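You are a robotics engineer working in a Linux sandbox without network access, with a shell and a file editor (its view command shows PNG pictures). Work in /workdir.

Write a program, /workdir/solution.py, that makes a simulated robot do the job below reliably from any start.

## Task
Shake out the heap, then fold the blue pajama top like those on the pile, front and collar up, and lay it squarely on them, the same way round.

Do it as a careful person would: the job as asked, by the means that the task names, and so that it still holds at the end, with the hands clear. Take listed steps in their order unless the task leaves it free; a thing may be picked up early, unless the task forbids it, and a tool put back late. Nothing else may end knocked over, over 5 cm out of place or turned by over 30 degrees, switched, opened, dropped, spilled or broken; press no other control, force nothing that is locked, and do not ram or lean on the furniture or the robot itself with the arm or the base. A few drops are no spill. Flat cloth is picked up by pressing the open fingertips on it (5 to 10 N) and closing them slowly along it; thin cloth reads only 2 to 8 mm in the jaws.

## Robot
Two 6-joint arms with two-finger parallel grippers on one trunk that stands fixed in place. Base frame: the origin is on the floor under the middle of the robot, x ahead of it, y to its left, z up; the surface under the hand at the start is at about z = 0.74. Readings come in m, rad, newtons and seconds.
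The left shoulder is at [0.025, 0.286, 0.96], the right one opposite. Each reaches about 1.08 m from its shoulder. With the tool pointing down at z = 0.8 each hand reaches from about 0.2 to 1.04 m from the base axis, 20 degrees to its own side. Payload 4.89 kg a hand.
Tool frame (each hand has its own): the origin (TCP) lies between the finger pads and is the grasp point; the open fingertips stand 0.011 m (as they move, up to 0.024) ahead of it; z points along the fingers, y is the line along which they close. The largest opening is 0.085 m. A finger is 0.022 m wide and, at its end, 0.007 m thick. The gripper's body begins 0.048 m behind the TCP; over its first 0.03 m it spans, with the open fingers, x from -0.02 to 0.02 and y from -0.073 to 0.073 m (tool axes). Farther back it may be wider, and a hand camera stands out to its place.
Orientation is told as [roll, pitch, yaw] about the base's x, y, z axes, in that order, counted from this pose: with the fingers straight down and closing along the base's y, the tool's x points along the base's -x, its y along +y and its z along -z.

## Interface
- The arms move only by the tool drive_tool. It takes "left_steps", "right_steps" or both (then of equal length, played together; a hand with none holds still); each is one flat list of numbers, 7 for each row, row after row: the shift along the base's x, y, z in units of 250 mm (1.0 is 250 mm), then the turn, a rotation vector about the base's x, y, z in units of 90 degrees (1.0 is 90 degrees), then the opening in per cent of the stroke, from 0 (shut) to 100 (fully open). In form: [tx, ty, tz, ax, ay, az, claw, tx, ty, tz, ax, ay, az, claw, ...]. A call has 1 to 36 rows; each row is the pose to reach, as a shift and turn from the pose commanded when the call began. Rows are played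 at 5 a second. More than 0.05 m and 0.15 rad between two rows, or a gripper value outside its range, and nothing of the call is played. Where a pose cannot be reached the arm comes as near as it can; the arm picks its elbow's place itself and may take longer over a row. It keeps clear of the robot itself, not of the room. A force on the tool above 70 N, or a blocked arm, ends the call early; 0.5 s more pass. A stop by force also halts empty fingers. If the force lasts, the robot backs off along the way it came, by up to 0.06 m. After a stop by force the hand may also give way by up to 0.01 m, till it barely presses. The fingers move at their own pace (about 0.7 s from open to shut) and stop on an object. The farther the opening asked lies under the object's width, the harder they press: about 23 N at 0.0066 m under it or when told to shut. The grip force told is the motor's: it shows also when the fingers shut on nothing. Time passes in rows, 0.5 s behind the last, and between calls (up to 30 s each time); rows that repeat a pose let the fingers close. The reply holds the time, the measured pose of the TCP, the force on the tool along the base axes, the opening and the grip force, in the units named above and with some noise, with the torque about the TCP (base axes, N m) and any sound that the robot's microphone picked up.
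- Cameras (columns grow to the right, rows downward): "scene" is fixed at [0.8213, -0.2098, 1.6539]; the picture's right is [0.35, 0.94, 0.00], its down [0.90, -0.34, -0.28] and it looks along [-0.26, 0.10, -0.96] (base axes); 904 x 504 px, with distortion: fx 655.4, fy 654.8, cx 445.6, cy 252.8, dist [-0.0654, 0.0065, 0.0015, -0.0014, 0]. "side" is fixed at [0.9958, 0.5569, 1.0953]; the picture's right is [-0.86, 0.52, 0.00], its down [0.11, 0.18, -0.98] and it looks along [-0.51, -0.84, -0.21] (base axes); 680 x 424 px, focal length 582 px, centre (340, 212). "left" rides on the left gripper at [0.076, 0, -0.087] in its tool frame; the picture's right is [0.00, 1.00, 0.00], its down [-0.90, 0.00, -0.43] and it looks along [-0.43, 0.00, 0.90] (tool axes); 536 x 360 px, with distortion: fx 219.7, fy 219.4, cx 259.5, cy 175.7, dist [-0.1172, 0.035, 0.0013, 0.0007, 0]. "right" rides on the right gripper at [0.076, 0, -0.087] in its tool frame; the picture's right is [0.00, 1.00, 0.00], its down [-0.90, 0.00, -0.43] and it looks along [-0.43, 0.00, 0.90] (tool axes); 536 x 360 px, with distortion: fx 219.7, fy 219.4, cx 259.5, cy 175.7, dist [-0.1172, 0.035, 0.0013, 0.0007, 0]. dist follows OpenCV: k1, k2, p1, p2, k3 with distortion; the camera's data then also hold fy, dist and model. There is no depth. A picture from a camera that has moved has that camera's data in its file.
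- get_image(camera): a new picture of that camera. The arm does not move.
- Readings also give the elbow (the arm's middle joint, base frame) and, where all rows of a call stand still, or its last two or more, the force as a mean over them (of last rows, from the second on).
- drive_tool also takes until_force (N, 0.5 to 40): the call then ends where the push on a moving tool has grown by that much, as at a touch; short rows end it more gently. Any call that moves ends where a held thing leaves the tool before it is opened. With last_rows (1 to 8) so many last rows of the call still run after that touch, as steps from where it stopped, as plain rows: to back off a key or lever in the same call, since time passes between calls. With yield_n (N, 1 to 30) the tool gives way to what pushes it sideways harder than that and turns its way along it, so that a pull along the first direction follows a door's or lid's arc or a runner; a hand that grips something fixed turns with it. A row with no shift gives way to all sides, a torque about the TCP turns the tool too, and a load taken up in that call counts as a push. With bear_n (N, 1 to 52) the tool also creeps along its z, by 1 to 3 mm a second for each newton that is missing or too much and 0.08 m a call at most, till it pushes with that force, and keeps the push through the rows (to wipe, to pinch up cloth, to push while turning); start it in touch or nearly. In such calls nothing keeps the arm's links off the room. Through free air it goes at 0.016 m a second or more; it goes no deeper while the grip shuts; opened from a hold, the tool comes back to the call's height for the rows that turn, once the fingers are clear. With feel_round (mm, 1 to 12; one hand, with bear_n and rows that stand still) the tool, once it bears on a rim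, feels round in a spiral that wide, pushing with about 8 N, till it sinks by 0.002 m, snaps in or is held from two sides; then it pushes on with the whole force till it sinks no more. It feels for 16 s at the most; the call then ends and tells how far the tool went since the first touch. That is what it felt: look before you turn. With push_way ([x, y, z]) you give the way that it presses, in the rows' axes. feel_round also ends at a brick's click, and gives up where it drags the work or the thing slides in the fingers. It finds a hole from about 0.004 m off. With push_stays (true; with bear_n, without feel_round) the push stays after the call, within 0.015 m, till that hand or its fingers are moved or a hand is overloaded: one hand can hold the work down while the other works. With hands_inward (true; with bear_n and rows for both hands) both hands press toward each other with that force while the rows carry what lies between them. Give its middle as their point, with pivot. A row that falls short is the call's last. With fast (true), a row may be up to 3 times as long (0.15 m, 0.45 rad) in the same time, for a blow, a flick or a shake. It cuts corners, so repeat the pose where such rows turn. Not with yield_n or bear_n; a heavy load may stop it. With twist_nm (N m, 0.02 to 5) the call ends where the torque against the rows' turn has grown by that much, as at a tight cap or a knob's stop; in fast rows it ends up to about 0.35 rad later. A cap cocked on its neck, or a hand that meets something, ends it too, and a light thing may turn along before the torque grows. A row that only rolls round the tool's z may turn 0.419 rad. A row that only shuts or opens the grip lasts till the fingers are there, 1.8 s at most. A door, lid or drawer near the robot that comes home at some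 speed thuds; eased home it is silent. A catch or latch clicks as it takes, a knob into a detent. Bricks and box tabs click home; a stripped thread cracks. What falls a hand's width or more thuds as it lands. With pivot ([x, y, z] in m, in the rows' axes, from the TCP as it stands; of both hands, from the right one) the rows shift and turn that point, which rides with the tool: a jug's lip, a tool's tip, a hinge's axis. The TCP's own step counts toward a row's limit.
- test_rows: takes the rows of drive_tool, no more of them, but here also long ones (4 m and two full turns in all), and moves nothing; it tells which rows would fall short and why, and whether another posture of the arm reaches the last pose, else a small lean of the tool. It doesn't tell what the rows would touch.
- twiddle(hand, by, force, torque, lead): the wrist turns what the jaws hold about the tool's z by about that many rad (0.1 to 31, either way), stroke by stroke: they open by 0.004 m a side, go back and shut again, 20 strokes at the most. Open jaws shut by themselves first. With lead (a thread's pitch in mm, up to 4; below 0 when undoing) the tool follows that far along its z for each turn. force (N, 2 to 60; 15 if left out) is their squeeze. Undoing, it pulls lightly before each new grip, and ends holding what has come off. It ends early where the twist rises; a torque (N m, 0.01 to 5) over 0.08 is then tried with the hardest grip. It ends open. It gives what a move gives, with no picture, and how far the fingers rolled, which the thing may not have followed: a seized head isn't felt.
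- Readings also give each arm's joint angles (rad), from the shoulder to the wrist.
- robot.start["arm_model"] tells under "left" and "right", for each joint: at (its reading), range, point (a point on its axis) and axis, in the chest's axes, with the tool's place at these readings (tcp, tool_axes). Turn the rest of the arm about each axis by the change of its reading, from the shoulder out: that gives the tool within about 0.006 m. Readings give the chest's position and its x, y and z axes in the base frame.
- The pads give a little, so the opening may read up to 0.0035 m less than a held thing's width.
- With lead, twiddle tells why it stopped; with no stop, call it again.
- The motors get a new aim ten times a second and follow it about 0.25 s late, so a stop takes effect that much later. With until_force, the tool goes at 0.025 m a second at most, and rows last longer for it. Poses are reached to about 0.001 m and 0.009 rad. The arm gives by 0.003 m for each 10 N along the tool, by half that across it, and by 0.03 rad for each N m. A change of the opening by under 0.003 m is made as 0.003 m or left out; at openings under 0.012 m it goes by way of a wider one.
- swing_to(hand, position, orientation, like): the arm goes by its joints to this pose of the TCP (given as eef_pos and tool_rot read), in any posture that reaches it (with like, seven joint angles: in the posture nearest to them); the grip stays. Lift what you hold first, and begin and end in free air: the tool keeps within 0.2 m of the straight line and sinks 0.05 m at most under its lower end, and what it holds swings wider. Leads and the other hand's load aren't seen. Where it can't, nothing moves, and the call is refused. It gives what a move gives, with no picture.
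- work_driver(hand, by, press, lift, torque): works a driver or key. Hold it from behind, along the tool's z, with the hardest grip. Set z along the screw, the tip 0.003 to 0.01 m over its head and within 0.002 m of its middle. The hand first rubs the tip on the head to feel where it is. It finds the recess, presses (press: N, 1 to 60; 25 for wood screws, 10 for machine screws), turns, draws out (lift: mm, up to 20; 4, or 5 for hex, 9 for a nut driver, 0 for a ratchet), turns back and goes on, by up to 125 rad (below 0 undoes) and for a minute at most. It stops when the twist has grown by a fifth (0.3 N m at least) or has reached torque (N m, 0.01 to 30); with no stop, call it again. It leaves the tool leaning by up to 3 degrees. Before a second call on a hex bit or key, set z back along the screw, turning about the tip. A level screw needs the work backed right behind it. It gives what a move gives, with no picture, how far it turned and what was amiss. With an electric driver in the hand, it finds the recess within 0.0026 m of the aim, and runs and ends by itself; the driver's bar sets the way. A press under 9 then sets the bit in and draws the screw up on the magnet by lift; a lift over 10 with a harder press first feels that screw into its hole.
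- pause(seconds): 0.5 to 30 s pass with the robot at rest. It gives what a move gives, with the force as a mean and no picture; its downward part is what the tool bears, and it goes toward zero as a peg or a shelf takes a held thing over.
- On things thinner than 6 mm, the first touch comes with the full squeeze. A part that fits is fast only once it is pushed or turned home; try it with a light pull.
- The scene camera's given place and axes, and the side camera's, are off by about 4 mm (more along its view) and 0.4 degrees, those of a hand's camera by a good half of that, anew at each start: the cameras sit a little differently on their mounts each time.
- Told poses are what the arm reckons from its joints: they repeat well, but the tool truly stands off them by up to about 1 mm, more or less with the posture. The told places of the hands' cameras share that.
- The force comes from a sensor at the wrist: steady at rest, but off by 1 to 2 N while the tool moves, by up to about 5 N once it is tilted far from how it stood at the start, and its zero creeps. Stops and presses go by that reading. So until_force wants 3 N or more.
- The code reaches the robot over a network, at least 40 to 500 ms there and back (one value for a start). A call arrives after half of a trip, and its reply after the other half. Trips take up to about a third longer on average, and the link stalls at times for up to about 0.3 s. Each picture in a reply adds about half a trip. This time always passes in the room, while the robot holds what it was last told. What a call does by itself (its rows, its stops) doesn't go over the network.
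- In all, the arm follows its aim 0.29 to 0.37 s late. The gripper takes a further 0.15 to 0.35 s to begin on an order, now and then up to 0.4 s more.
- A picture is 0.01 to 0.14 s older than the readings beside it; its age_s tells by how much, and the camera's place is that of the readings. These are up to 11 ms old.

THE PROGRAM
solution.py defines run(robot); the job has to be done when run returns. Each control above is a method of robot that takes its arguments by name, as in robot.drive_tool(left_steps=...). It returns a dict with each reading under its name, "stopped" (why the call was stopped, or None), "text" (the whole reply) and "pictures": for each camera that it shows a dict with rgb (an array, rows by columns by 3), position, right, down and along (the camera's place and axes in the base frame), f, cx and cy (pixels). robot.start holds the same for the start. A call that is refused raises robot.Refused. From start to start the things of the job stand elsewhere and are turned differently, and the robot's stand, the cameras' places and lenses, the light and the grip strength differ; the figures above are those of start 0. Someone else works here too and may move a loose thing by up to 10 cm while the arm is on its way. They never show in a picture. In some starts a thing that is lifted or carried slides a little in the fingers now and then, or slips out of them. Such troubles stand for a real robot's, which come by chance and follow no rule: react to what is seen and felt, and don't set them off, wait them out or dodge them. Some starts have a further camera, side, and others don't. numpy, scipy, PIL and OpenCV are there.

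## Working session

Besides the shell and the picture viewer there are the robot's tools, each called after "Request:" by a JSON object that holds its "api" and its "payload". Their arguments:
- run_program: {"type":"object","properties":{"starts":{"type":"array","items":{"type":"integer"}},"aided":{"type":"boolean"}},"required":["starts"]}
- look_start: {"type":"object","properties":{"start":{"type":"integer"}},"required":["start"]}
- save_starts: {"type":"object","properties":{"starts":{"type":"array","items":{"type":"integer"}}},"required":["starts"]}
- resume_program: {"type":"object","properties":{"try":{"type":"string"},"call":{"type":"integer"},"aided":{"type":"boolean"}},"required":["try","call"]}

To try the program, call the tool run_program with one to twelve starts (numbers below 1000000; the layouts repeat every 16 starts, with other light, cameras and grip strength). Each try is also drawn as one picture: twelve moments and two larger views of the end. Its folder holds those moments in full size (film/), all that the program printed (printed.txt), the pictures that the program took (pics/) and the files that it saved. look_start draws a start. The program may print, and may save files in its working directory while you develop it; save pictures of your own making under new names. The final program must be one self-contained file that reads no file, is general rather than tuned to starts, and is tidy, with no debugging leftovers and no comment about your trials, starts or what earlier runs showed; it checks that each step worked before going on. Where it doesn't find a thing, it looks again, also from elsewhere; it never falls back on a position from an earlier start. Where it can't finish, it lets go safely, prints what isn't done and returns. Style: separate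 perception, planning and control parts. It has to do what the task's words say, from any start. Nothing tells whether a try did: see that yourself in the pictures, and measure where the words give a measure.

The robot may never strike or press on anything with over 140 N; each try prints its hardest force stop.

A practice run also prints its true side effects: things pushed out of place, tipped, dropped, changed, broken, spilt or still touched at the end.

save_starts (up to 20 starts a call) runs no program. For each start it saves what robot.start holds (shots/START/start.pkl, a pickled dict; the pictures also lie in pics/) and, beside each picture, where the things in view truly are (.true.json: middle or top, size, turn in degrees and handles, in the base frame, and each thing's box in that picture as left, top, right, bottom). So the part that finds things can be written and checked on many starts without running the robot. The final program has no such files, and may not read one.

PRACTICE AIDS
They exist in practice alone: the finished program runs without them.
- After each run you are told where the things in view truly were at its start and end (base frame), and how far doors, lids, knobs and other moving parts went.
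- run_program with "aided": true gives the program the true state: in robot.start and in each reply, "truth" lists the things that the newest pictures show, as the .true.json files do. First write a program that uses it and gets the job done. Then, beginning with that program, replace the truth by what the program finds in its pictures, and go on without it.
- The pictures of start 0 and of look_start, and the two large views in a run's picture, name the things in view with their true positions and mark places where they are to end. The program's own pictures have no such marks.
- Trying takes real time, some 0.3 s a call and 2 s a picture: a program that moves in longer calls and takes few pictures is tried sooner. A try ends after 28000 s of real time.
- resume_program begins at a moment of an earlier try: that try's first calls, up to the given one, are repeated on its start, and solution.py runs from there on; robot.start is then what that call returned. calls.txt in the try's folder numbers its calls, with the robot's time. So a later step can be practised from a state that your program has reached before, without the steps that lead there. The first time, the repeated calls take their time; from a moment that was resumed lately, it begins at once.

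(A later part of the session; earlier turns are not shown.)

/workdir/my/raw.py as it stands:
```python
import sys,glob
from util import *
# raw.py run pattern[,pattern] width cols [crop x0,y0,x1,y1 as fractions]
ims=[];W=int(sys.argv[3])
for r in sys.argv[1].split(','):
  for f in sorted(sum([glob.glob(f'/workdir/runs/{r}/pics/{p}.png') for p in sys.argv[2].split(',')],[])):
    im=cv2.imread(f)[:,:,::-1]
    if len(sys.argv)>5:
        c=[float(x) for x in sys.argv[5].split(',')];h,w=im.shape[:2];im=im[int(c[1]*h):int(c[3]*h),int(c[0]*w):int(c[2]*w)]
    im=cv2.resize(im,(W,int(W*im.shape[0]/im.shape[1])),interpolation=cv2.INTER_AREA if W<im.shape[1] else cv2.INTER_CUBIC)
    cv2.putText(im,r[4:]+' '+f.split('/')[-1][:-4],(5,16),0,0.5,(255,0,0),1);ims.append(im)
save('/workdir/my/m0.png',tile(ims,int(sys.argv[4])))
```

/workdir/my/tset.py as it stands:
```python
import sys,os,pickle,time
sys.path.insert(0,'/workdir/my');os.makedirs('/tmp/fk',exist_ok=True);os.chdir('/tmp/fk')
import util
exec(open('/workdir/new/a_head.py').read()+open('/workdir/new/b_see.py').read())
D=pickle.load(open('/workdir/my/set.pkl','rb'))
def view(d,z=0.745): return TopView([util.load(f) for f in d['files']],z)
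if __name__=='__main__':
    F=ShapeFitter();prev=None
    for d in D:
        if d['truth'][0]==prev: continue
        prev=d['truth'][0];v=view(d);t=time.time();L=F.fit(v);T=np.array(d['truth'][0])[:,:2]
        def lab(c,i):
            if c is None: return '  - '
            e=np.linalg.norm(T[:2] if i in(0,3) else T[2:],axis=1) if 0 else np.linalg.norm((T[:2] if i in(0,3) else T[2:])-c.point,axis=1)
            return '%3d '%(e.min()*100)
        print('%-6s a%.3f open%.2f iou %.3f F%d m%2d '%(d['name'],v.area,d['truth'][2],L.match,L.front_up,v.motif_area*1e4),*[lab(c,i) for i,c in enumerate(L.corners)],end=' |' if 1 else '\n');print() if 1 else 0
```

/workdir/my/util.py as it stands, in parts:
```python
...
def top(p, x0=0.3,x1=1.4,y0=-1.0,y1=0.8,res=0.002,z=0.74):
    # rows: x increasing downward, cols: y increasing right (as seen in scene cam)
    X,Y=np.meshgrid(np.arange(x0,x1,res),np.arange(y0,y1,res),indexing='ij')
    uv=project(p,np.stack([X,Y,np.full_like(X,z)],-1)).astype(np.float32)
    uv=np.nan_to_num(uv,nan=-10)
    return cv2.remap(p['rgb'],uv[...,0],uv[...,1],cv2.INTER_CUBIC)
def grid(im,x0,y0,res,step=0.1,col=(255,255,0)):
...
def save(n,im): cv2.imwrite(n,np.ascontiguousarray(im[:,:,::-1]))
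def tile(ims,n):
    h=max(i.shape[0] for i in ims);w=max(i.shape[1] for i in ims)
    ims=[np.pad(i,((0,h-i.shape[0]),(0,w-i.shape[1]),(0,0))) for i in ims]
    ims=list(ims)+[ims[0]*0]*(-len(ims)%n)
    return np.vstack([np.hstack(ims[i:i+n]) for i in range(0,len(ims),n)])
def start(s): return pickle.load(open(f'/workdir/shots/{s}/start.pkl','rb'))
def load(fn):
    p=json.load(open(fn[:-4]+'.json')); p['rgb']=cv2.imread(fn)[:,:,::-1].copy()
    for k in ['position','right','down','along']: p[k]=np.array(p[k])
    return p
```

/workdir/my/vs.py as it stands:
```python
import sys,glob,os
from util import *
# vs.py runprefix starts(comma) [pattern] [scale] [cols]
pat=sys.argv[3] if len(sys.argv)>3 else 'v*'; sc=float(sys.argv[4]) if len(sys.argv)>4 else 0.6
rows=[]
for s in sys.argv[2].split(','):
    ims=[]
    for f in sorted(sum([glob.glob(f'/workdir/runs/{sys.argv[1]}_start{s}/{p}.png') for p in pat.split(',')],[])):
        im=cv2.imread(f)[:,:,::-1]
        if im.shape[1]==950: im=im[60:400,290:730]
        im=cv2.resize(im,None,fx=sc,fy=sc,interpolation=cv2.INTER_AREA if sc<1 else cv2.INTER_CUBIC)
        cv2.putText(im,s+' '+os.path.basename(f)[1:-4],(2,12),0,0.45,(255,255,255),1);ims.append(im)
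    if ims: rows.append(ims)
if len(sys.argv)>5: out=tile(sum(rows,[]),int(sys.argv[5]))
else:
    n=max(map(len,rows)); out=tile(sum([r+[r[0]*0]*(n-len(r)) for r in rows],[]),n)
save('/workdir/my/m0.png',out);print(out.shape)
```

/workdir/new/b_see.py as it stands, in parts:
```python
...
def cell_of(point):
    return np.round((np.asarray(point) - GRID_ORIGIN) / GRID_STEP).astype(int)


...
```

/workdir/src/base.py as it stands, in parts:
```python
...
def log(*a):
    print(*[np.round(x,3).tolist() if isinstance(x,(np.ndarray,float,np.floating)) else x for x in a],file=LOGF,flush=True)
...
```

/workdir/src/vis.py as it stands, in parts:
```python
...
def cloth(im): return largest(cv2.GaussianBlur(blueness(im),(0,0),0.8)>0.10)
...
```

```bash
cd /workdir; ls runs/007* runs/006*; cat runs/007*/log.txt | cut -c1-260; cat my/util.py my/mkset.py
```

```text
runs/006_start11:
calls.txt
film
film.png
log.txt
pics
printed.txt
solution.py
v01_flat.png
v02_side.png
v03_side.png
v04_pile.png
v05_pile.png
v06_laid.png
v07_end.png

runs/007_start11:
calls.txt
film
film.png
log.txt
pics
printed.txt
solution.py
v01_strip.png
v02_pile.png
v03_pile.png
v04_laid.png
v05_laid.png
v06_laid.png
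v07_laid.png
strip # 2 area 0.1 ([[0.571, 0.076, 0.741], [0.58, -0.08, 0.743], [0.954, 0.02, 0.751], [0.914, -0.014, 0.741]], [1.035, -0.005, 0.742], 0.56, 0.77)
{'O': array([0.57221908, 0.00747103]), 'a': array([0.03649363, 0.99933389]), 'b': array([ 0.99933389, -0.03649363]), 'length': np.float64(0.46310942625499074), 'width': np.float64(0.21231020079003948)}
pile # 4 area 0.059 ([[0.571, 0.076, 0.741], [0.58, -0.08, 0.743], [0.954, 0.02, 0.751], [0.914, -0.014, 0.741]], [1.035, -0.005, 0.742], 0.56, 0.77)
pile [0.785, -0.546] -95.711 0.226 0.201
[('pink', [0.789, -0.543, 0.771], -97.0, 0), ('gree', [0.786, -0.557, 0.75], -99.0, 0)]
  resync right [0.785, -0.546, 0.761] [0.7848, -0.5461, 0.7917] stopped in row 3 (right hand): the force on the tool changed by as much as was asked; the commanded pose now lies on the row's line, as far along as the tool got
touch #6 t=158.6/9/1 l p[0.6125, 0.1295, 1.1702] F[0.6, 0.1, -0.3] gap 0.0853 gf 0| r p[0.7848, -0.5461, 0.7917] F[0.0, -0.2, -0.3] gap 0.0853 gf 0|
dragged #7 t=162.7/18/1 l p[0.6123, 0.1296, 1.1703] F[0.7, -0.2, -0.4] gap 0.0853 gf 0| r p[0.6796, -0.2452, 0.7865] F[0.4, -3.9, 7.9] gap 0.0861 gf 2|
pile # 10 area 0.055 ([[0.571, 0.076, 0.741], [0.58, -0.08, 0.743], [0.954, 0.02, 0.751], [0.914, -0.014, 0.741]], [1.035, -0.005, 0.742], 0.56, 0.77)
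pile [0.692, -0.266] -90.0 0.224 0.2
[('pink', [0.698, -0.265, 0.771], -90.0, 0), ('gree', [0.708, -0.303, 0.75], -93.0, 0)]
middle 0.094 -0.087
pinch at left [0.801, 0.093] yaw -1.607 tilt 0
pinch at right [0.794, -0.088] yaw 1.534 tilt 0
pinch #11 t=171.9/60/1 l p[0.8014, 0.0923, 0.7686] F[0.9, -0.1, 9.0] gap 0.0073 gf 28| r p[0.7957, -0.0867, 0.7675] F[-1.3, 1.0, 13.5] gap 0.0065 gf 25|
hang #12 t=174.3/82/1 l p[0.8005, 0.0939, 1.0583] F[0.3, 0.3, -0.8] gap 0.0068 gf 27| r p[0.7939, -0.0894, 1.0564] F[-0.2, -0.3, -0.3] gap 0.0065 gf 25|
over #15 t=177.4/115/2 l p[0.8422, -0.1708, 1.0339] F[0.5, -0.8, -0.5] gap 0.0068 gf 27| r p[0.8423, -0.3543, 1.0314] F[-0.1, -0.5, -1.2] gap 0.0065 gf 25|
down #16 t=180.9/155/2 l p[0.59, -0.171, 0.8141] F[0.9, -1.2, -0.2] gap 0.0068 gf 27| r p[0.5901, -0.3546, 0.8118] F[0.2, 0.2, -0.7] gap 0.0065 gf 25|
laid # 22 area 0.055 ([[0.803, -0.192, 0.792], [0.803, -0.371, 0.779], [0.738, -0.271, 0.787], [0.734, -0.233, 0.796]], [0.818, -0.254, 0.784], 0.32, 0.816)
[('pink', [0.698, -0.265, 0.771], -90.0, 0), ('gree', [0.707, -0.303, 0.75], -94.0, 0)]
[[0.797, -0.391, 0.774], [0.808, -0.152, 0.788], [0.588, -0.15, 0.801], [0.588, -0.379, 0.795]]
packet [0.703, -0.261] 0.022 len 0.245 width 0.247 fill 0.906
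[0.149, 0.286]
pushing #23 t=192.0/198/2 l p[0.5495, 0.2993, 1.1701] F[0.8, 0.2, -0.1] gap 0.0853 gf 0| r p[0.7024, -0.2656, 0.7639] F[-6.4, -1.8, 13.2] gap 0.0855 gf 0|
laid # 26 area 0.055 ([[0.945, -0.187, 0.792], [0.942, -0.367, 0.775], [0.878, -0.266, 0.787], [0.876, -0.227, 0.796]], [0.959, -0.25, 0.783], 0.33, 0.815)
[('pink', [0.834, -0.26, 0.771], -91.0, 0), ('gree', [0.824, -0.3, 0.75], -96.0, 0)]
[[0.937, -0.387, 0.772], [0.95, -0.147, 0.786], [0.731, -0.142, 0.801], [0.728, -0.372, 0.793]]
packet [0.842, -0.256] -0.0 len 0.24 width 0.248 fill 0.921
pushing #27 t=201.1/242/2 l p[0.5499, 0.2994, 1.17] F[0.5, 0.1, 0.1] gap 0.0853 gf 0| r p[0.8338, -0.4288, 0.7627] F[0.0, 4.2, 8.4] gap 0.0871 gf 3|
  resync right [0.847, -0.398, 0.905] [0.8462, -0.3997, 0.8698] stopped in row 3 (right hand): the held thing left the tool; the commanded pose is now the measured one
laid # 30 area 0.055 ([[0.907, -0.518, 0.792], [0.827, -0.673, 0.771], [0.812, -0.559, 0.787], [0.828, -0.522, 0.796]], [0.892, -0.579, 0.781], 0.32, 0.818)
[('pink', [0.779, -0.529, 0.771], -117.0, 0), ('gree', [0.773, -0.522, 0.75], -117.0, 0)]
[[0.929, -0.483, 0.787], [0.735, -0.382, 0.802], [0.63, -0.588, 0.792], [0.82, -0.686, 0.783]]
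packet [0.785, -0.533] -0.456 len 0.239 width 0.251 fill 0.913
  resync right [0.785, -0.533, 0.79] [0.7843, -0.5328, 0.7969] stopped in row 5 (right hand): the force on the tool changed by as much as was asked; the commanded pose now lies on the row's line, as far along as the tool got
touch #32 t=210.8/270/2 l p[0.55, 0.2993, 1.17] F[0.5, -0.1, -0.1] gap 0.0853 gf 0| r p[0.7843, -0.5328, 0.7969] F[-0.9, -0.3, 2.6] gap 0.0853 gf 1|
dragged #33 t=213.1/292/2 l p[0.5499, 0.2995, 1.17] F[0.8, 0.3, -0.1] gap 0.0853 gf 0| r p[0.7842, -0.5459, 0.7959] F[-0.9, 2.2, 6.3] gap 0.0855 gf 0|
laid # 36 area 0.052 ([[0.905, -0.517, 0.792], [0.832, -0.673, 0.77], [0.809, -0.56, 0.786], [0.827, -0.525, 0.796]], [0.892, -0.577, 0.779], 0.31, 0.817)
[('pink', [0.779, -0.529, 0.771], -117.0, 0), ('gree', [0.773, -0.522, 0.75], -117.0, 0)]
[[0.925, -0.481, 0.788], [0.722, -0.399, 0.811], [0.634, -0.599, 0.789], [0.829, -0.687, 0.782]]
packet [0.783, -0.536] -0.446 len 0.24 width 0.242 fill 0.899
import numpy as np, cv2, pickle, json
def project(p, P):
    d = np.asarray(P,float)-np.asarray(p['position'])
    z = d@np.asarray(p['along']); z=np.where(z>1e-3,z,np.nan)
    x = d@np.asarray(p['right'])/z; y = d@np.asarray(p['down'])/z
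    k = p.get('dist')
    if k is not None:
        r2=x*x+y*y
        r2=np.where(r2<3.5,r2,np.nan)
        s=1+k[0]*r2+k[1]*r2*r2+k[4]*r2**3
        x,y = x*s+2*k[2]*x*y+k[3]*(r2+2*x*x), y*s+k[2]*(r2+2*y*y)+2*k[3]*x*y
    return np.stack([p['f']*x+p['cx'], p.get('fy',p['f'])*y+p['cy']],-1)
def top(p, x0=0.3,x1=1.4,y0=-1.0,y1=0.8,res=0.002,z=0.74):
    # rows: x increasing downward, cols: y increasing right (as seen in scene cam)
    X,Y=np.meshgrid(np.arange(x0,x1,res),np.arange(y0,y1,res),indexing='ij')
    uv=project(p,np.stack([X,Y,np.full_like(X,z)],-1)).astype(np.float32)
    uv=np.nan_to_num(uv,nan=-10)
    return cv2.remap(p['rgb'],uv[...,0],uv[...,1],cv2.INTER_CUBIC)
def grid(im,x0,y0,res,step=0.1,col=(255,255,0)):
    im=im.copy();h,w=im.shape[:2]
    for x in np.arange(np.ceil(x0/step)*step,x0+h*res,step):
        r=int(round((x-x0)/res)); cv2.putText(im,'%.1f'%x,(0,r),0,0.4,col,1)
        for y in np.arange(np.ceil(y0/step)*step,y0+w*res,step):
            c=int(round((y-y0)/res)); cv2.circle(im,(c,r),1,col,-1)
    for y in np.arange(np.ceil(y0/step)*step,y0+w*res,step):
        c=int(round((y-y0)/res)); cv2.putText(im,'%.1f'%y,(c-10,10),0,0.35,col,1)
    return im
def save(n,im): cv2.imwrite(n,np.ascontiguousarray(im[:,:,::-1]))
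def tile(ims,n):
    h=max(i.shape[0] for i in ims);w=max(i.shape[1] for i in ims)
    ims=[np.pad(i,((0,h-i.shape[0]),(0,w-i.shape[1]),(0,0))) for i in ims]
    ims=list(ims)+[ims[0]*0]*(-len(ims)%n)
    return np.vstack([np.hstack(ims[i:i+n]) for i in range(0,len(ims),n)])
def start(s): return pickle.load(open(f'/workdir/shots/{s}/start.pkl','rb'))
def load(fn):
    p=json.load(open(fn[:-4]+'.json')); p['rgb']=cv2.imread(fn)[:,:,::-1].copy()
    for k in ['position','right','down','along']: p[k]=np.array(p[k])
    return p
# pairs of hand pictures taken from the survey pose, with the truth logged beside them
import sys,glob,re,pickle,os,ast
sys.path.insert(0,'/workdir/my')
from util import *
out=[]
for d in sorted(glob.glob('/workdir/runs/00[45]_start*')):
    fs=sorted(glob.glob(d+'/pics/*.png'));pairs=[]
    for a,b in zip(fs,fs[1:]):
        if a.endswith('left.png') and b.endswith('right.png') and int(os.path.basename(b)[:3])==int(os.path.basename(a)[:3])+1: pairs.append((a,b))
    L=[l for l in open(d+'/log.txt') if re.match(r'(start|open|side|half) # ',l)] if '005' in d else []
    print(d[-12:],len(pairs),len(L))
    if len(pairs)!=len(L): continue
    for k,((a,b),l) in enumerate(zip(pairs,L)):
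        if l.startswith('open'): out.append(dict(name=d.split('start')[1]+'_%d'%k,files=(a,b),truth=ast.literal_eval(l[l.index('('):])))
pickle.dump(out,open('/workdir/my/set.pkl','wb'));print(len(out))
```

```bash
cd /workdir; ls shots | head -30; python3 - <<'E'
import json,glob
for s in range(16):
    f=glob.glob(f'shots/{s}/pics/*scene.true.json')[0]
    T=json.load(open(f))
    T=T if isinstance(T,list) else T.get('things',T)
    print(s,[(t['name'],t.get('centre'),t.get('yaw')) for t in T])
E
```

```text
0
1
10
11
12
13
14
15
2
3
4
5
6
7
8
9
0 [('blue pajama top', [0.736, -0.118, 0.772], None), ('folded pink pajama top', [0.748, -0.624, 0.771], -77.0), ('folded green pajama top', [0.75, -0.625, 0.75], -80.0)]
1 [('blue pajama top', [0.737, -0.114, 0.772], None), ('folded pink pajama top', [0.737, -0.596, 0.771], -72.0), ('folded green pajama top', [0.74, -0.598, 0.75], -75.0)]
2 [('blue pajama top', [0.738, -0.111, 0.772], None), ('folded pink pajama top', [0.762, -0.584, 0.771], -118.0), ('folded green pajama top', [0.757, -0.586, 0.75], -120.0)]
3 [('blue pajama top', [0.74, -0.108, 0.772], None), ('folded pink pajama top', [0.846, -0.528, 0.771], -79.0), ('folded green pajama top', [0.848, -0.529, 0.75], -82.0)]
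4 [('blue pajama top', [0.808, 0.111, 0.772], None), ('folded pink pajama top', [0.787, -0.29, 0.771], -81.0), ('folded green pajama top', [0.79, -0.292, 0.75], -84.0)]
5 [('blue pajama top', [0.76, -0.125, 0.77], None), ('folded pink pajama top', [0.844, -0.563, 0.771], -95.0), ('folded green pajama top', [0.841, -0.575, 0.75], -97.0)]
6 [('blue pajama top', [0.788, -0.279, 0.772], None), ('folded pink pajama top', [0.798, -0.608, 0.771], -84.0), ('folded green pajama top', [0.8, -0.612, 0.75], -86.0)]
7 [('blue pajama top', [0.736, -0.025, 0.772], None), ('folded pink pajama top', [0.848, -0.479, 0.771], -93.0), ('folded green pajama top', [0.845, -0.491, 0.75], -96.0)]
8 [('blue pajama top', [0.801, 0.035, 0.77], None), ('folded pink pajama top', [0.894, -0.389, 0.771], -79.0), ('folded green pajama top', [0.896, -0.391, 0.75], -82.0)]
9 [('blue pajama top', [0.766, -0.104, 0.772], None), ('folded pink pajama top', [0.797, -0.601, 0.771], -109.0), ('folded green pajama top', [0.792, -0.607, 0.75], -112.0)]
10 [('blue pajama top', [0.748, -0.119, 0.77], None), ('folded pink pajama top', [0.786, -0.621, 0.771], -88.0)]
11 [('blue pajama top', [0.756, -0.139, 0.772], None), ('folded pink pajama top', [0.789, -0.543, 0.771], -97.0), ('folded green pajama top', [0.786, -0.557, 0.75], -99.0)]
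12 [('blue pajama top', [0.751, -0.139, 0.772], None), ('folded pink pajama top', [0.732, -0.518, 0.771], -112.0), ('folded green pajama top', [0.727, -0.522, 0.75], -114.0)]
13 [('blue pajama top', [0.76, -0.125, 0.77], None), ('folded pink pajama top', [0.704, -0.471, 0.771], -92.0), ('folded green pajama top', [0.701, -0.481, 0.75], -94.0)]
14 [('blue pajama top', [0.762, -0.119, 0.77], None), ('folded pink pajama top', [0.79, -0.556, 0.771], -117.0), ('folded green pajama top', [0.784, -0.558, 0.75], -120.0)]
15 [('blue pajama top', [0.737, -0.114, 0.772], None), ('folded pink pajama top', [0.705, -0.464, 0.771], -83.0), ('folded green pajama top', [0.707, -0.467, 0.75], -86.0)]
```

```bash
cd /workdir/my; python3 raw.py 007_start11 '*right*' 536 3; ls ../runs/007_start11/pics | grep png
```

```text
068_left.png
069_right.png
071_right.png
072_right.png
079_right.png
080_right.png
084_side.png
085_scene.png
088_side.png
089_scene.png
093_right.png
094_right.png
099_right.png
100_right.png
105_right.png
106_right.png
113_right.png
114_right.png
```

View /workdir/my/m0.png

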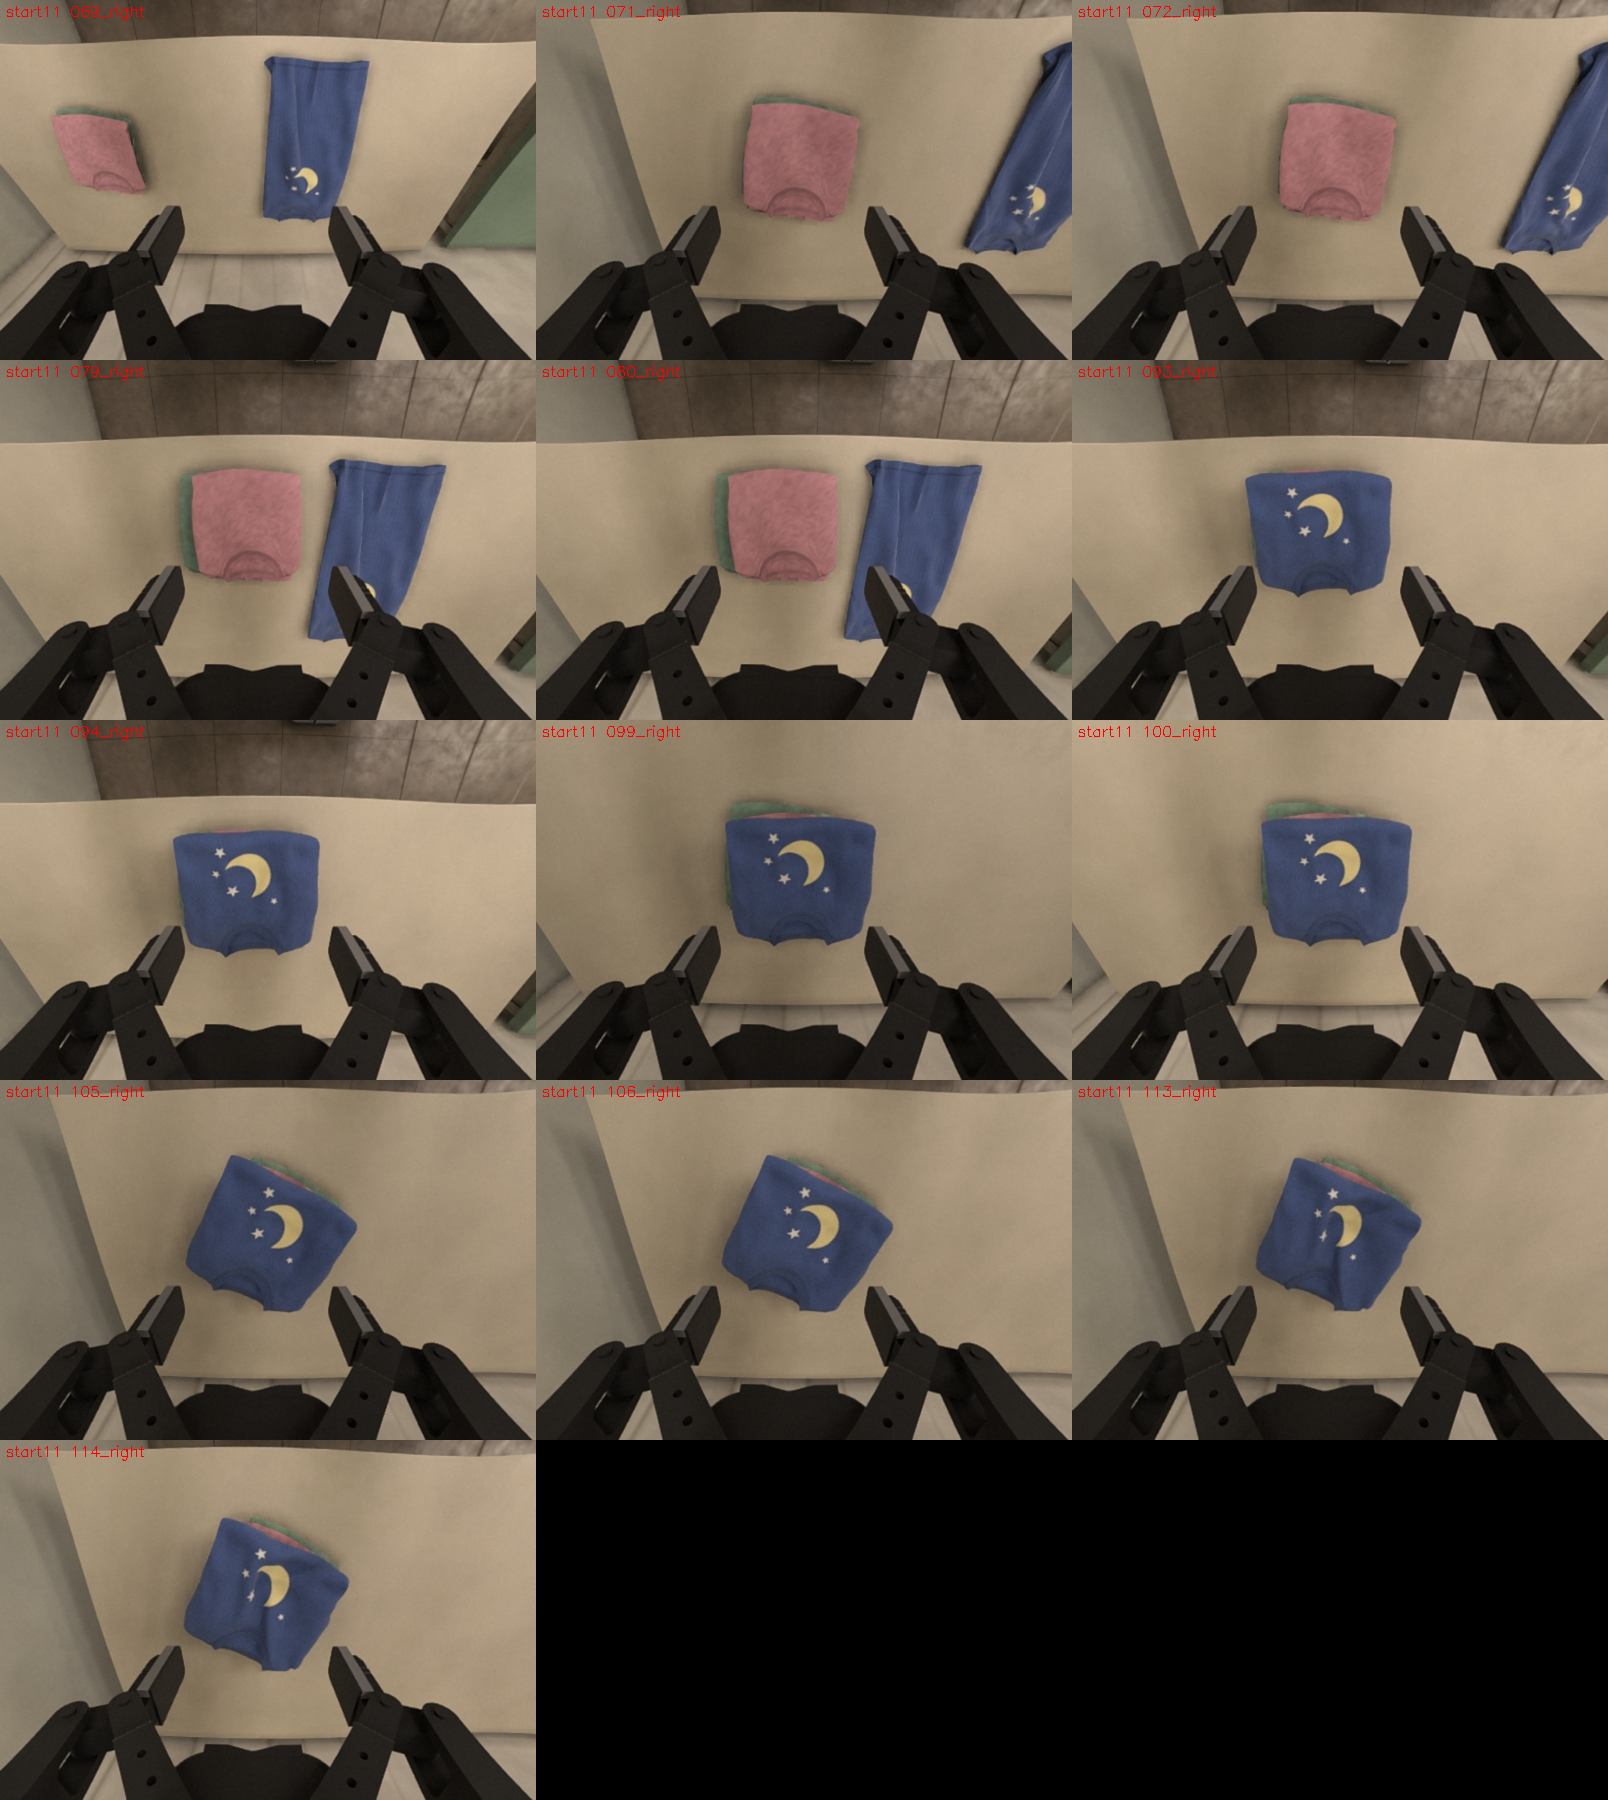

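```bash
cd /workdir/my; python3 vs.py 005 1,2,3,4,5,6,7,8,9,10,11 'v*open*' 0.36
```

```text
(1342, 1738, 3)
```

View /workdir/my/m0.png

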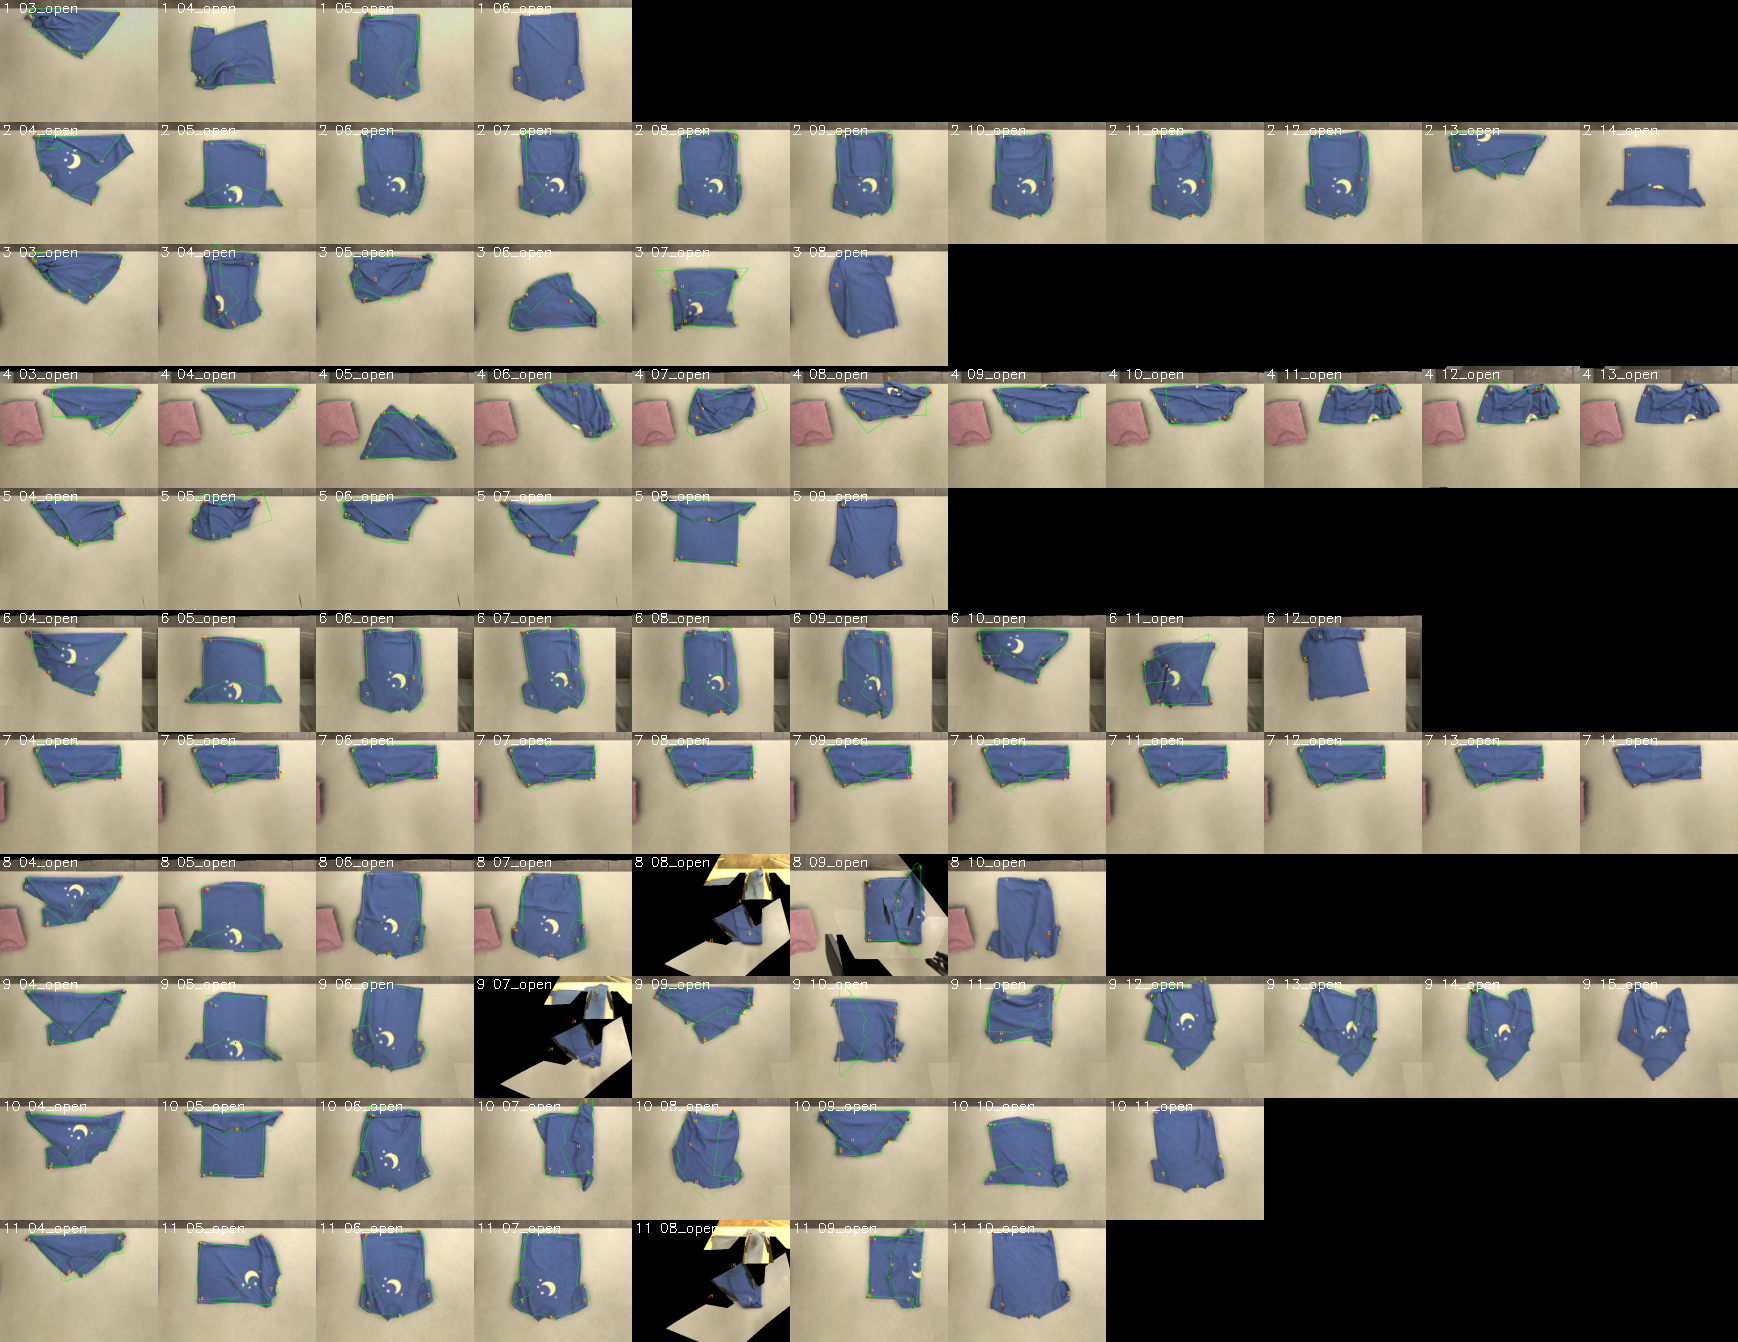

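```bash
cd /workdir; python3 - <<'E'
import glob,re,ast,numpy as np
rows=[]
for f in sorted(glob.glob('runs/00[3456]_start*/log.txt')):
    L=open(f).read().split('\n')
    for i,l in enumerate(L[:-3]):
        if l.startswith('pinch at') and L[i+1].startswith('pinch at'):
            d={}
            for k in (l,L[i+1]):
                m=re.match(r'pinch at (\w+) (\[.*?\]) yaw (\S+) tilt (\S+)',k)
                if m: d[m[1]]=(np.array(ast.literal_eval(m[2])),float(m[3]),float(m[4]))
            if len(d)<2: continue
            far=max(d,key=lambda h:d[h][0][0]);near='left' if far=='right' else 'right';s=1 if far=='left' else -1
            F,N=d[far][0],d[near][0]
            yl=0.42*s+(F[1]-0.42*s)*(N[0]-0.06)/(F[0]-0.06);clear=s*(yl-N[1])
            nxt=[x for x in L[i+2:i+6] if 'resync' in x]
            rows.append((clear,f[5:-8],far,F,N,np.linalg.norm(F-N),[d[h][1:] for h in (far,near)],('P ' if 'resync' in L[i+2] else '  ')+(nxt[0].split('] ')[-1][:70] if nxt else '')))
for r in sorted(rows,key=lambda r:r[0])[:60]: print('%.3f %-12s %-5s %s %s d%.2f %s %s'%r)
E
```

```text
-0.026 005_start7   left  [0.739 0.226] [0.703 0.262] d0.05 [(0.785, 0.0), (0.785, 0.15)] P None
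-0.026 005_start7   left  [0.739 0.226] [0.703 0.262] d0.05 [(0.785, 0.0), (0.785, 0.15)] P None
-0.026 005_start7   left  [0.739 0.226] [0.703 0.262] d0.05 [(0.785, 0.0), (0.785, 0.15)] P None
-0.023 005_start7   left  [0.746 0.219] [0.713 0.252] d0.05 [(0.785, 0.0), (0.785, 0.15)] P None
-0.023 005_start7   left  [0.746 0.219] [0.713 0.252] d0.05 [(0.785, 0.0), (0.785, 0.15)] P None
-0.023 005_start7   left  [0.746 0.219] [0.713 0.252] d0.05 [(0.785, 0.0), (0.785, 0.15)] P None
-0.023 005_start7   left  [0.746 0.219] [0.713 0.252] d0.05 [(0.785, 0.0), (0.785, 0.15)] P None
-0.019 005_start7   left  [0.736 0.229] [0.71  0.255] d0.04 [(0.785, 0.0), (0.785, 0.15)] P None
-0.019 005_start7   left  [0.736 0.229] [0.71  0.255] d0.04 [(0.785, 0.0), (0.785, 0.15)] P None
-0.017 005_start7   left  [0.736 0.229] [0.712 0.253] d0.03 [(0.785, 0.0), (0.785, 0.15)] P None
0.000 005_start4   left  [0.584 0.258] [0.584 0.258] d0.00 [(-1.571, 0.0), (1.571, 0.0)] P None
0.052 004_start2   right [ 0.863 -0.429] [ 0.65  -0.375] d0.22 [(-0.243, 0.0), (-1.757, 0.65)]   stops so far: 1, the hardest at 70 N
0.054 005_start6   right [ 0.903 -0.158] [ 0.64  -0.186] d0.26 [(1.726, 0.3), (-1.416, -0.2)]   
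0.072 005_start9   left  [0.929 0.149] [0.661 0.161] d0.27 [(-1.614, 0.25), (1.527, 0.0)]   
0.075 005_start10  right [ 0.878 -0.011] [ 0.615 -0.068] d0.27 [(1.786, 0.35), (-1.356, 0.0)]   
0.075 005_start0   right [0.703 0.211] [0.656 0.24 ] d0.06 [(1.008, 0.05), (1.008, 0.0)] P None
0.075 005_start0   right [0.703 0.211] [0.656 0.24 ] d0.06 [(1.008, 0.05), (1.008, 0.0)] P None
0.077 005_start0   right [0.714 0.204] [0.666 0.235] d0.06 [(0.998, 0.05), (0.998, 0.0)] P None
0.077 005_start0   right [0.714 0.204] [0.666 0.235] d0.06 [(0.998, 0.05), (0.998, 0.0)] P stopped in row 6 (right hand): the force on the tool passed its limit 
0.077 005_start0   right [0.703 0.211] [0.656 0.242] d0.06 [(0.993, 0.05), (0.993, 0.0)] P None
0.079 005_start0   right [0.714 0.203] [0.665 0.235] d0.06 [(1.008, 0.05), (1.008, 0.0)] P None
0.079 005_start0   right [0.714 0.203] [0.665 0.235] d0.06 [(1.008, 0.05), (1.008, 0.0)] P None
0.080 005_start3   right [ 0.801 -0.175] [ 0.59  -0.165] d0.21 [(1.635, 0.3), (-1.507, -0.3)] P None
0.084 005_start10  right [ 0.888 -0.142] [ 0.605 -0.153] d0.28 [(1.84, 0.3), (-1.302, -0.3)]   
0.090 005_start6   left  [0.849 0.127] [0.613 0.125] d0.24 [(-1.416, 0.3), (1.726, -0.3)]   
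0.090 005_start0   right [0.711 0.206] [0.655 0.242] d0.07 [(0.998, 0.05), (0.998, 0.0)] P None
0.090 005_start0   right [0.711 0.206] [0.655 0.242] d0.07 [(0.998, 0.05), (0.998, 0.0)] P stopped in row 6 (left hand): the force on the tool passed its limit a
0.091 005_start11  right [ 0.918 -0.185] [ 0.616 -0.177] d0.30 [(1.542, 0.0), (-1.6, 0.0)]   
0.092 005_start0   right [0.711 0.206] [0.653 0.242] d0.07 [(1.008, 0.05), (1.008, 0.0)] P stopped in row 6 (right hand): the force on the tool passed its limit 
0.094 005_start11  right [ 0.891 -0.162] [ 0.578 -0.165] d0.31 [(1.592, 0.3), (-1.55, -0.3)]   
0.101 005_start5   left  [0.537 0.063] [ 0.537 -0.038] d0.10 [(-0.668, 0.55), (0.532, 0.55)]   
0.101 005_start5   right [ 0.839 -0.168] [ 0.566 -0.155] d0.27 [(1.503, 0.3), (-1.639, -0.3)]   
0.108 005_start5   left  [0.876 0.184] [0.576 0.163] d0.30 [(-1.639, 0.3), (1.503, -0.3)]   
0.108 005_start4   left  [0.808 0.321] [0.61  0.239] d0.21 [(-1.181, 0.0), (1.961, 0.0)]   stopped in row 3 (right hand): the force on the tool changed by as muc
0.111 005_start10  left  [0.552 0.037] [ 0.549 -0.072] d0.11 [(-0.331, 0.55), (0.869, 0.55)]   
0.113 005_start1   left  [0.916 0.209] [0.627 0.167] d0.29 [(-1.426, 0.0), (1.716, 0.0)]   
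0.115 005_start3   left  [0.877 0.156] [0.57 0.14] d0.31 [(-1.507, 0.3), (1.635, -0.3)]   
0.116 005_start1   right [ 0.92  -0.187] [ 0.592 -0.16 ] d0.33 [(1.672, 0.3), (-1.469, -0.3)]   
0.121 005_start1   left  [0.88  0.164] [0.575 0.138] d0.31 [(-1.469, 0.3), (1.672, -0.3)]   
0.123 006_start11  left  [0.98  0.095] [0.586 0.111] d0.39 [(-0.041, 0.35), (-0.041, 0.0)]   
0.129 005_start8   left  [0.921 0.188] [0.654 0.131] d0.27 [(-1.519, 0.3), (1.622, -0.3)]   
0.133 005_start6   right [ 0.595 -0.138] [ 0.594 -0.006] d0.13 [(0.755, 0.55), (-0.445, 0.55)]   
0.133 005_start8   right [0.924 0.008] [0.66 0.01] d0.26 [(1.415, 0.5), (-1.577, 0.0)]   
0.133 005_start10  left  [0.808 0.199] [0.568 0.137] d0.25 [(-1.302, 0.3), (1.84, -0.3)]   
0.134 005_start11  right [ 0.562 -0.057] [0.552 0.07 ] d0.13 [(0.621, 0.55), (-0.579, 0.55)]   
0.135 005_start1   right [ 0.573 -0.08 ] [0.563 0.048] d0.13 [(0.702, 0.55), (-0.498, 0.55)]   
0.135 005_start8   left  [0.625 0.066] [ 0.62  -0.066] d0.13 [(-0.549, 0.55), (0.651, 0.55)]   
0.137 005_start8   right [ 0.984 -0.187] [ 0.638 -0.137] d0.35 [(1.322, 0.5), (-1.519, -0.3)]   
0.148 006_start11  right [ 0.982 -0.111] [ 0.588 -0.095] d0.39 [(-0.041, 0.35), (-0.041, 0.0)]   
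0.157 005_start11  left  [0.885 0.236] [0.564 0.151] d0.33 [(-1.55, 0.3), (1.592, -0.3)]   
0.166 005_start3   left  [0.551 0.013] [ 0.545 -0.148] d0.16 [(-0.536, 0.55), (0.664, 0.55)]   
0.169 005_start11  right [0.877 0.025] [0.593 0.039] d0.28 [(1.523, 0.25), (-1.618, 0.0)]   
0.174 005_start6   right [ 0.613 -0.084] [0.607 0.086] d0.17 [(0.036, 0.0), (0.036, 0.0)]   stopped in row 2 (left hand): the force on the tool changed by as much
0.192 006_start11  left  [0.801 0.097] [ 0.794 -0.092] d0.19 [(-1.608, 0.0), (1.534, 0.0)]   
0.235 005_start6   right [ 0.613 -0.137] [0.6   0.091] d0.23 [(0.057, 0.0), (0.057, 0.0)]   stopped in row 2 (left hand): the force on the tool changed by as much
0.236 005_start2   left  [0.564 0.132] [ 0.564 -0.104] d0.24 [(0.0, 0.0), (0.0, 0.0)]   stopped in row 2 (right hand): the force on the tool changed by as muc
0.239 005_start2   left  [ 0.777 -0.016] [ 0.738 -0.231] d0.22 [(0.339, 0.0), (-0.427, 0.0)]   
0.250 005_start2   left  [0.568 0.112] [ 0.568 -0.138] d0.25 [(0.0, 0.0), (0.0, 0.0)]   
0.253 005_start8   left  [0.61  0.121] [ 0.597 -0.125] d0.25 [(-0.054, 0.0), (-0.054, 0.0)]   stopped in row 1 (left hand): the force on the tool changed by as much
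0.253 005_start1   left  [0.571 0.134] [ 0.565 -0.116] d0.25 [(-0.028, 0.0), (-0.028, 0.0)]   stopped in row 2 (right hand): the force on the tool changed by as muc
```

```bash
cd /workdir/my; python3 - <<'E'
from util import *
ims=[]
for s in (4,8,6,7,13,15):
    p=start(s)['pictures']['scene']
    im=grid(top(p,0.4,1.3,-1.0,0.8,0.0025),0.4,-1.0,0.0025);cv2.putText(im,str(s),(40,40),0,1,(255,0,0),2);ims.append(im)
save('m0.png',tile(ims,2))
E
```

```text
(no output)
```

View /workdir/my/m0.png

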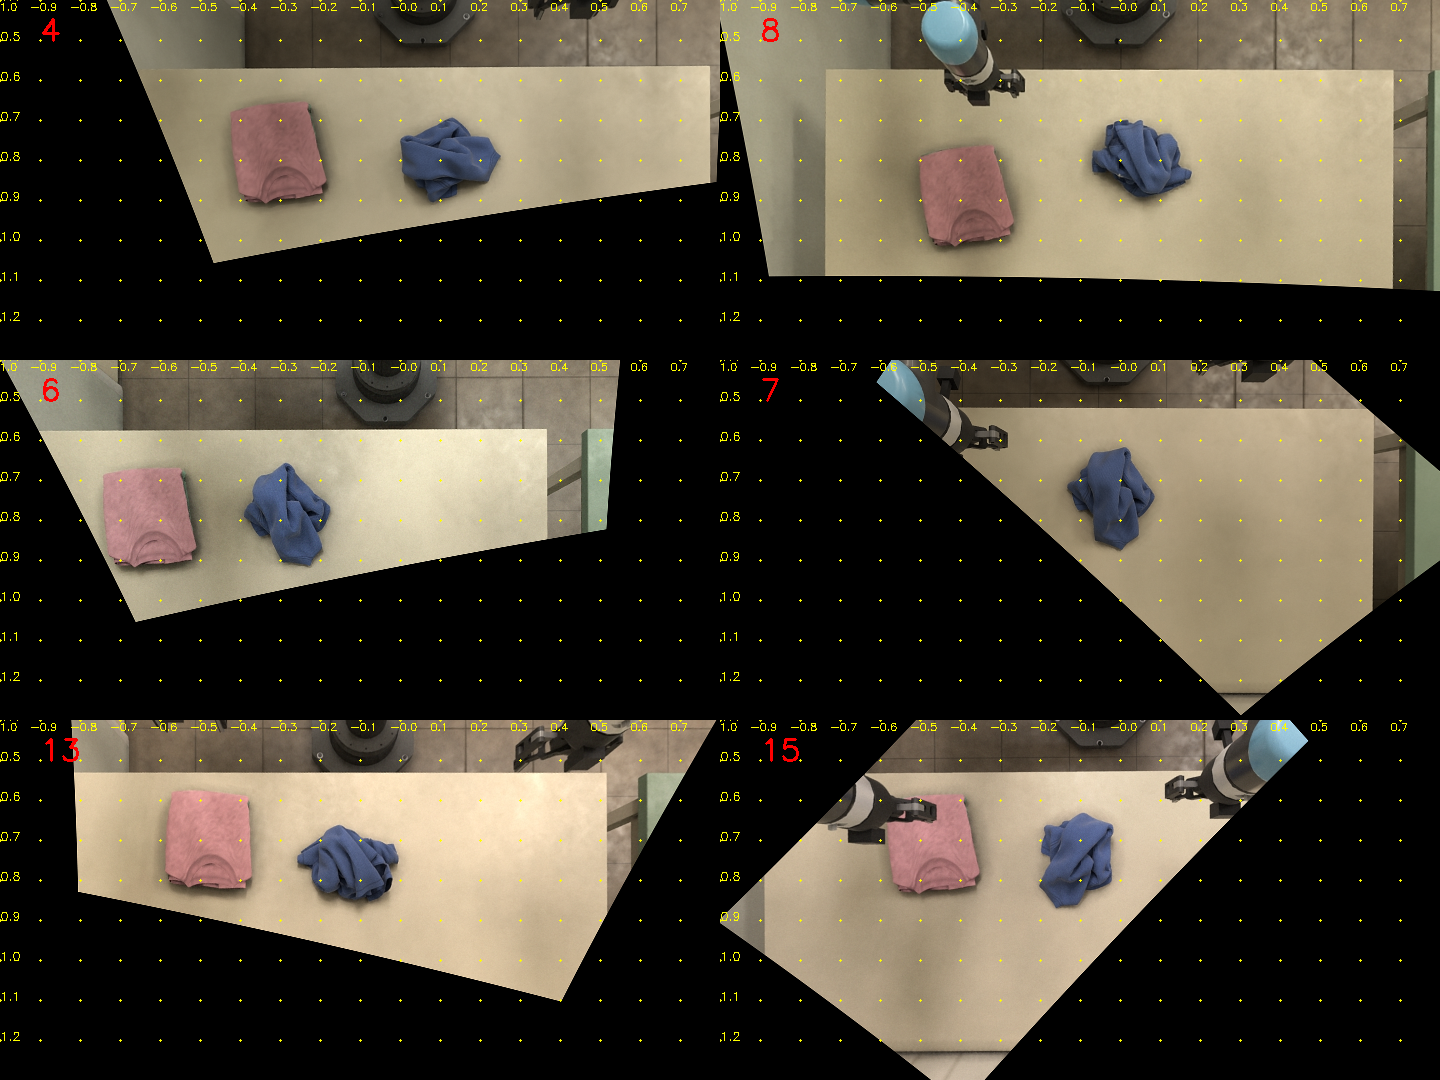

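```bash
cd /workdir/my; cat > /tmp/p1.py <<'E'
import sys
sys.argv=['x'];exec(open('/workdir/my/tset.py').read().split("if __name__")[0])
import matplotlib
E
python3 -c "import matplotlib" 2>&1; cat > /tmp/p1.py <<'E'
exec(open('/workdir/my/tset.py').read().split("if __name__")[0])
ims=[]
for d in D:
    if d['truth'][2]<0.72: continue
    v=view(d);T=np.array(d['truth'][0])[:,:2];N=np.array(d['truth'][1])[:2]
    if N[0]<0.95 or v.area<0.12: continue
    c=cell_of(N);im=np.clip(v.image,0,255).astype(np.uint8).copy()
    cv2.drawContours(im,cv2.findContours(v.cloth.astype(np.uint8),0,1)[0],-1,(0,255,0),1)
    for t in list(T)+[N]: cv2.circle(im,tuple(map(int,cell_of(t)[::-1])),1,(255,0,0),-1)
    im=im[c[0]-250:c[0]+20,c[1]-135:c[1]+135].copy();cv2.putText(im,d['name']+' %.2f %.3f'%(d['truth'][2],v.area),(2,12),0,0.45,(255,255,255),1);ims.append(im)
    print(d['name'],d['truth'][2],round(v.area,3),round(v.motif_area*1e4),v.motif_centre if v.motif_centre is None else (v.motif_centre-N).round(3))
util.save('/workdir/my/m0.png',util.tile(ims,6))
E
python3 /tmp/p1.py
```

```text
Traceback (most recent call last):
  File "<string>", line 1, in <module>
    import matplotlib
ModuleNotFoundError: No module named 'matplotlib'
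1_3 0.85 0.155 0 None
1_4 0.87 0.158 0 None
10_3 0.81 0.146 34 [-0.157  0.011]
10_5 0.72 0.13 0 None
10_8 0.81 0.147 0 None
11_3 0.88 0.159 35 [-0.176 -0.015]
11_4 0.89 0.16 37 [-0.171  0.005]
11_7 0.93 0.167 0 None
5_6 0.8 0.143 0 None
6_3 0.77 0.137 33 [-0.174 -0.   ]
6_4 0.76 0.134 29 [-0.171 -0.024]
6_5 0.73 0.129 27 [-0.173 -0.002]
8_3 0.85 0.154 31 [-0.164  0.031]
8_4 0.86 0.156 34 [-0.173  0.021]
8_7 0.78 0.141 0 None
9_3 0.85 0.153 35 [-0.169  0.036]
```

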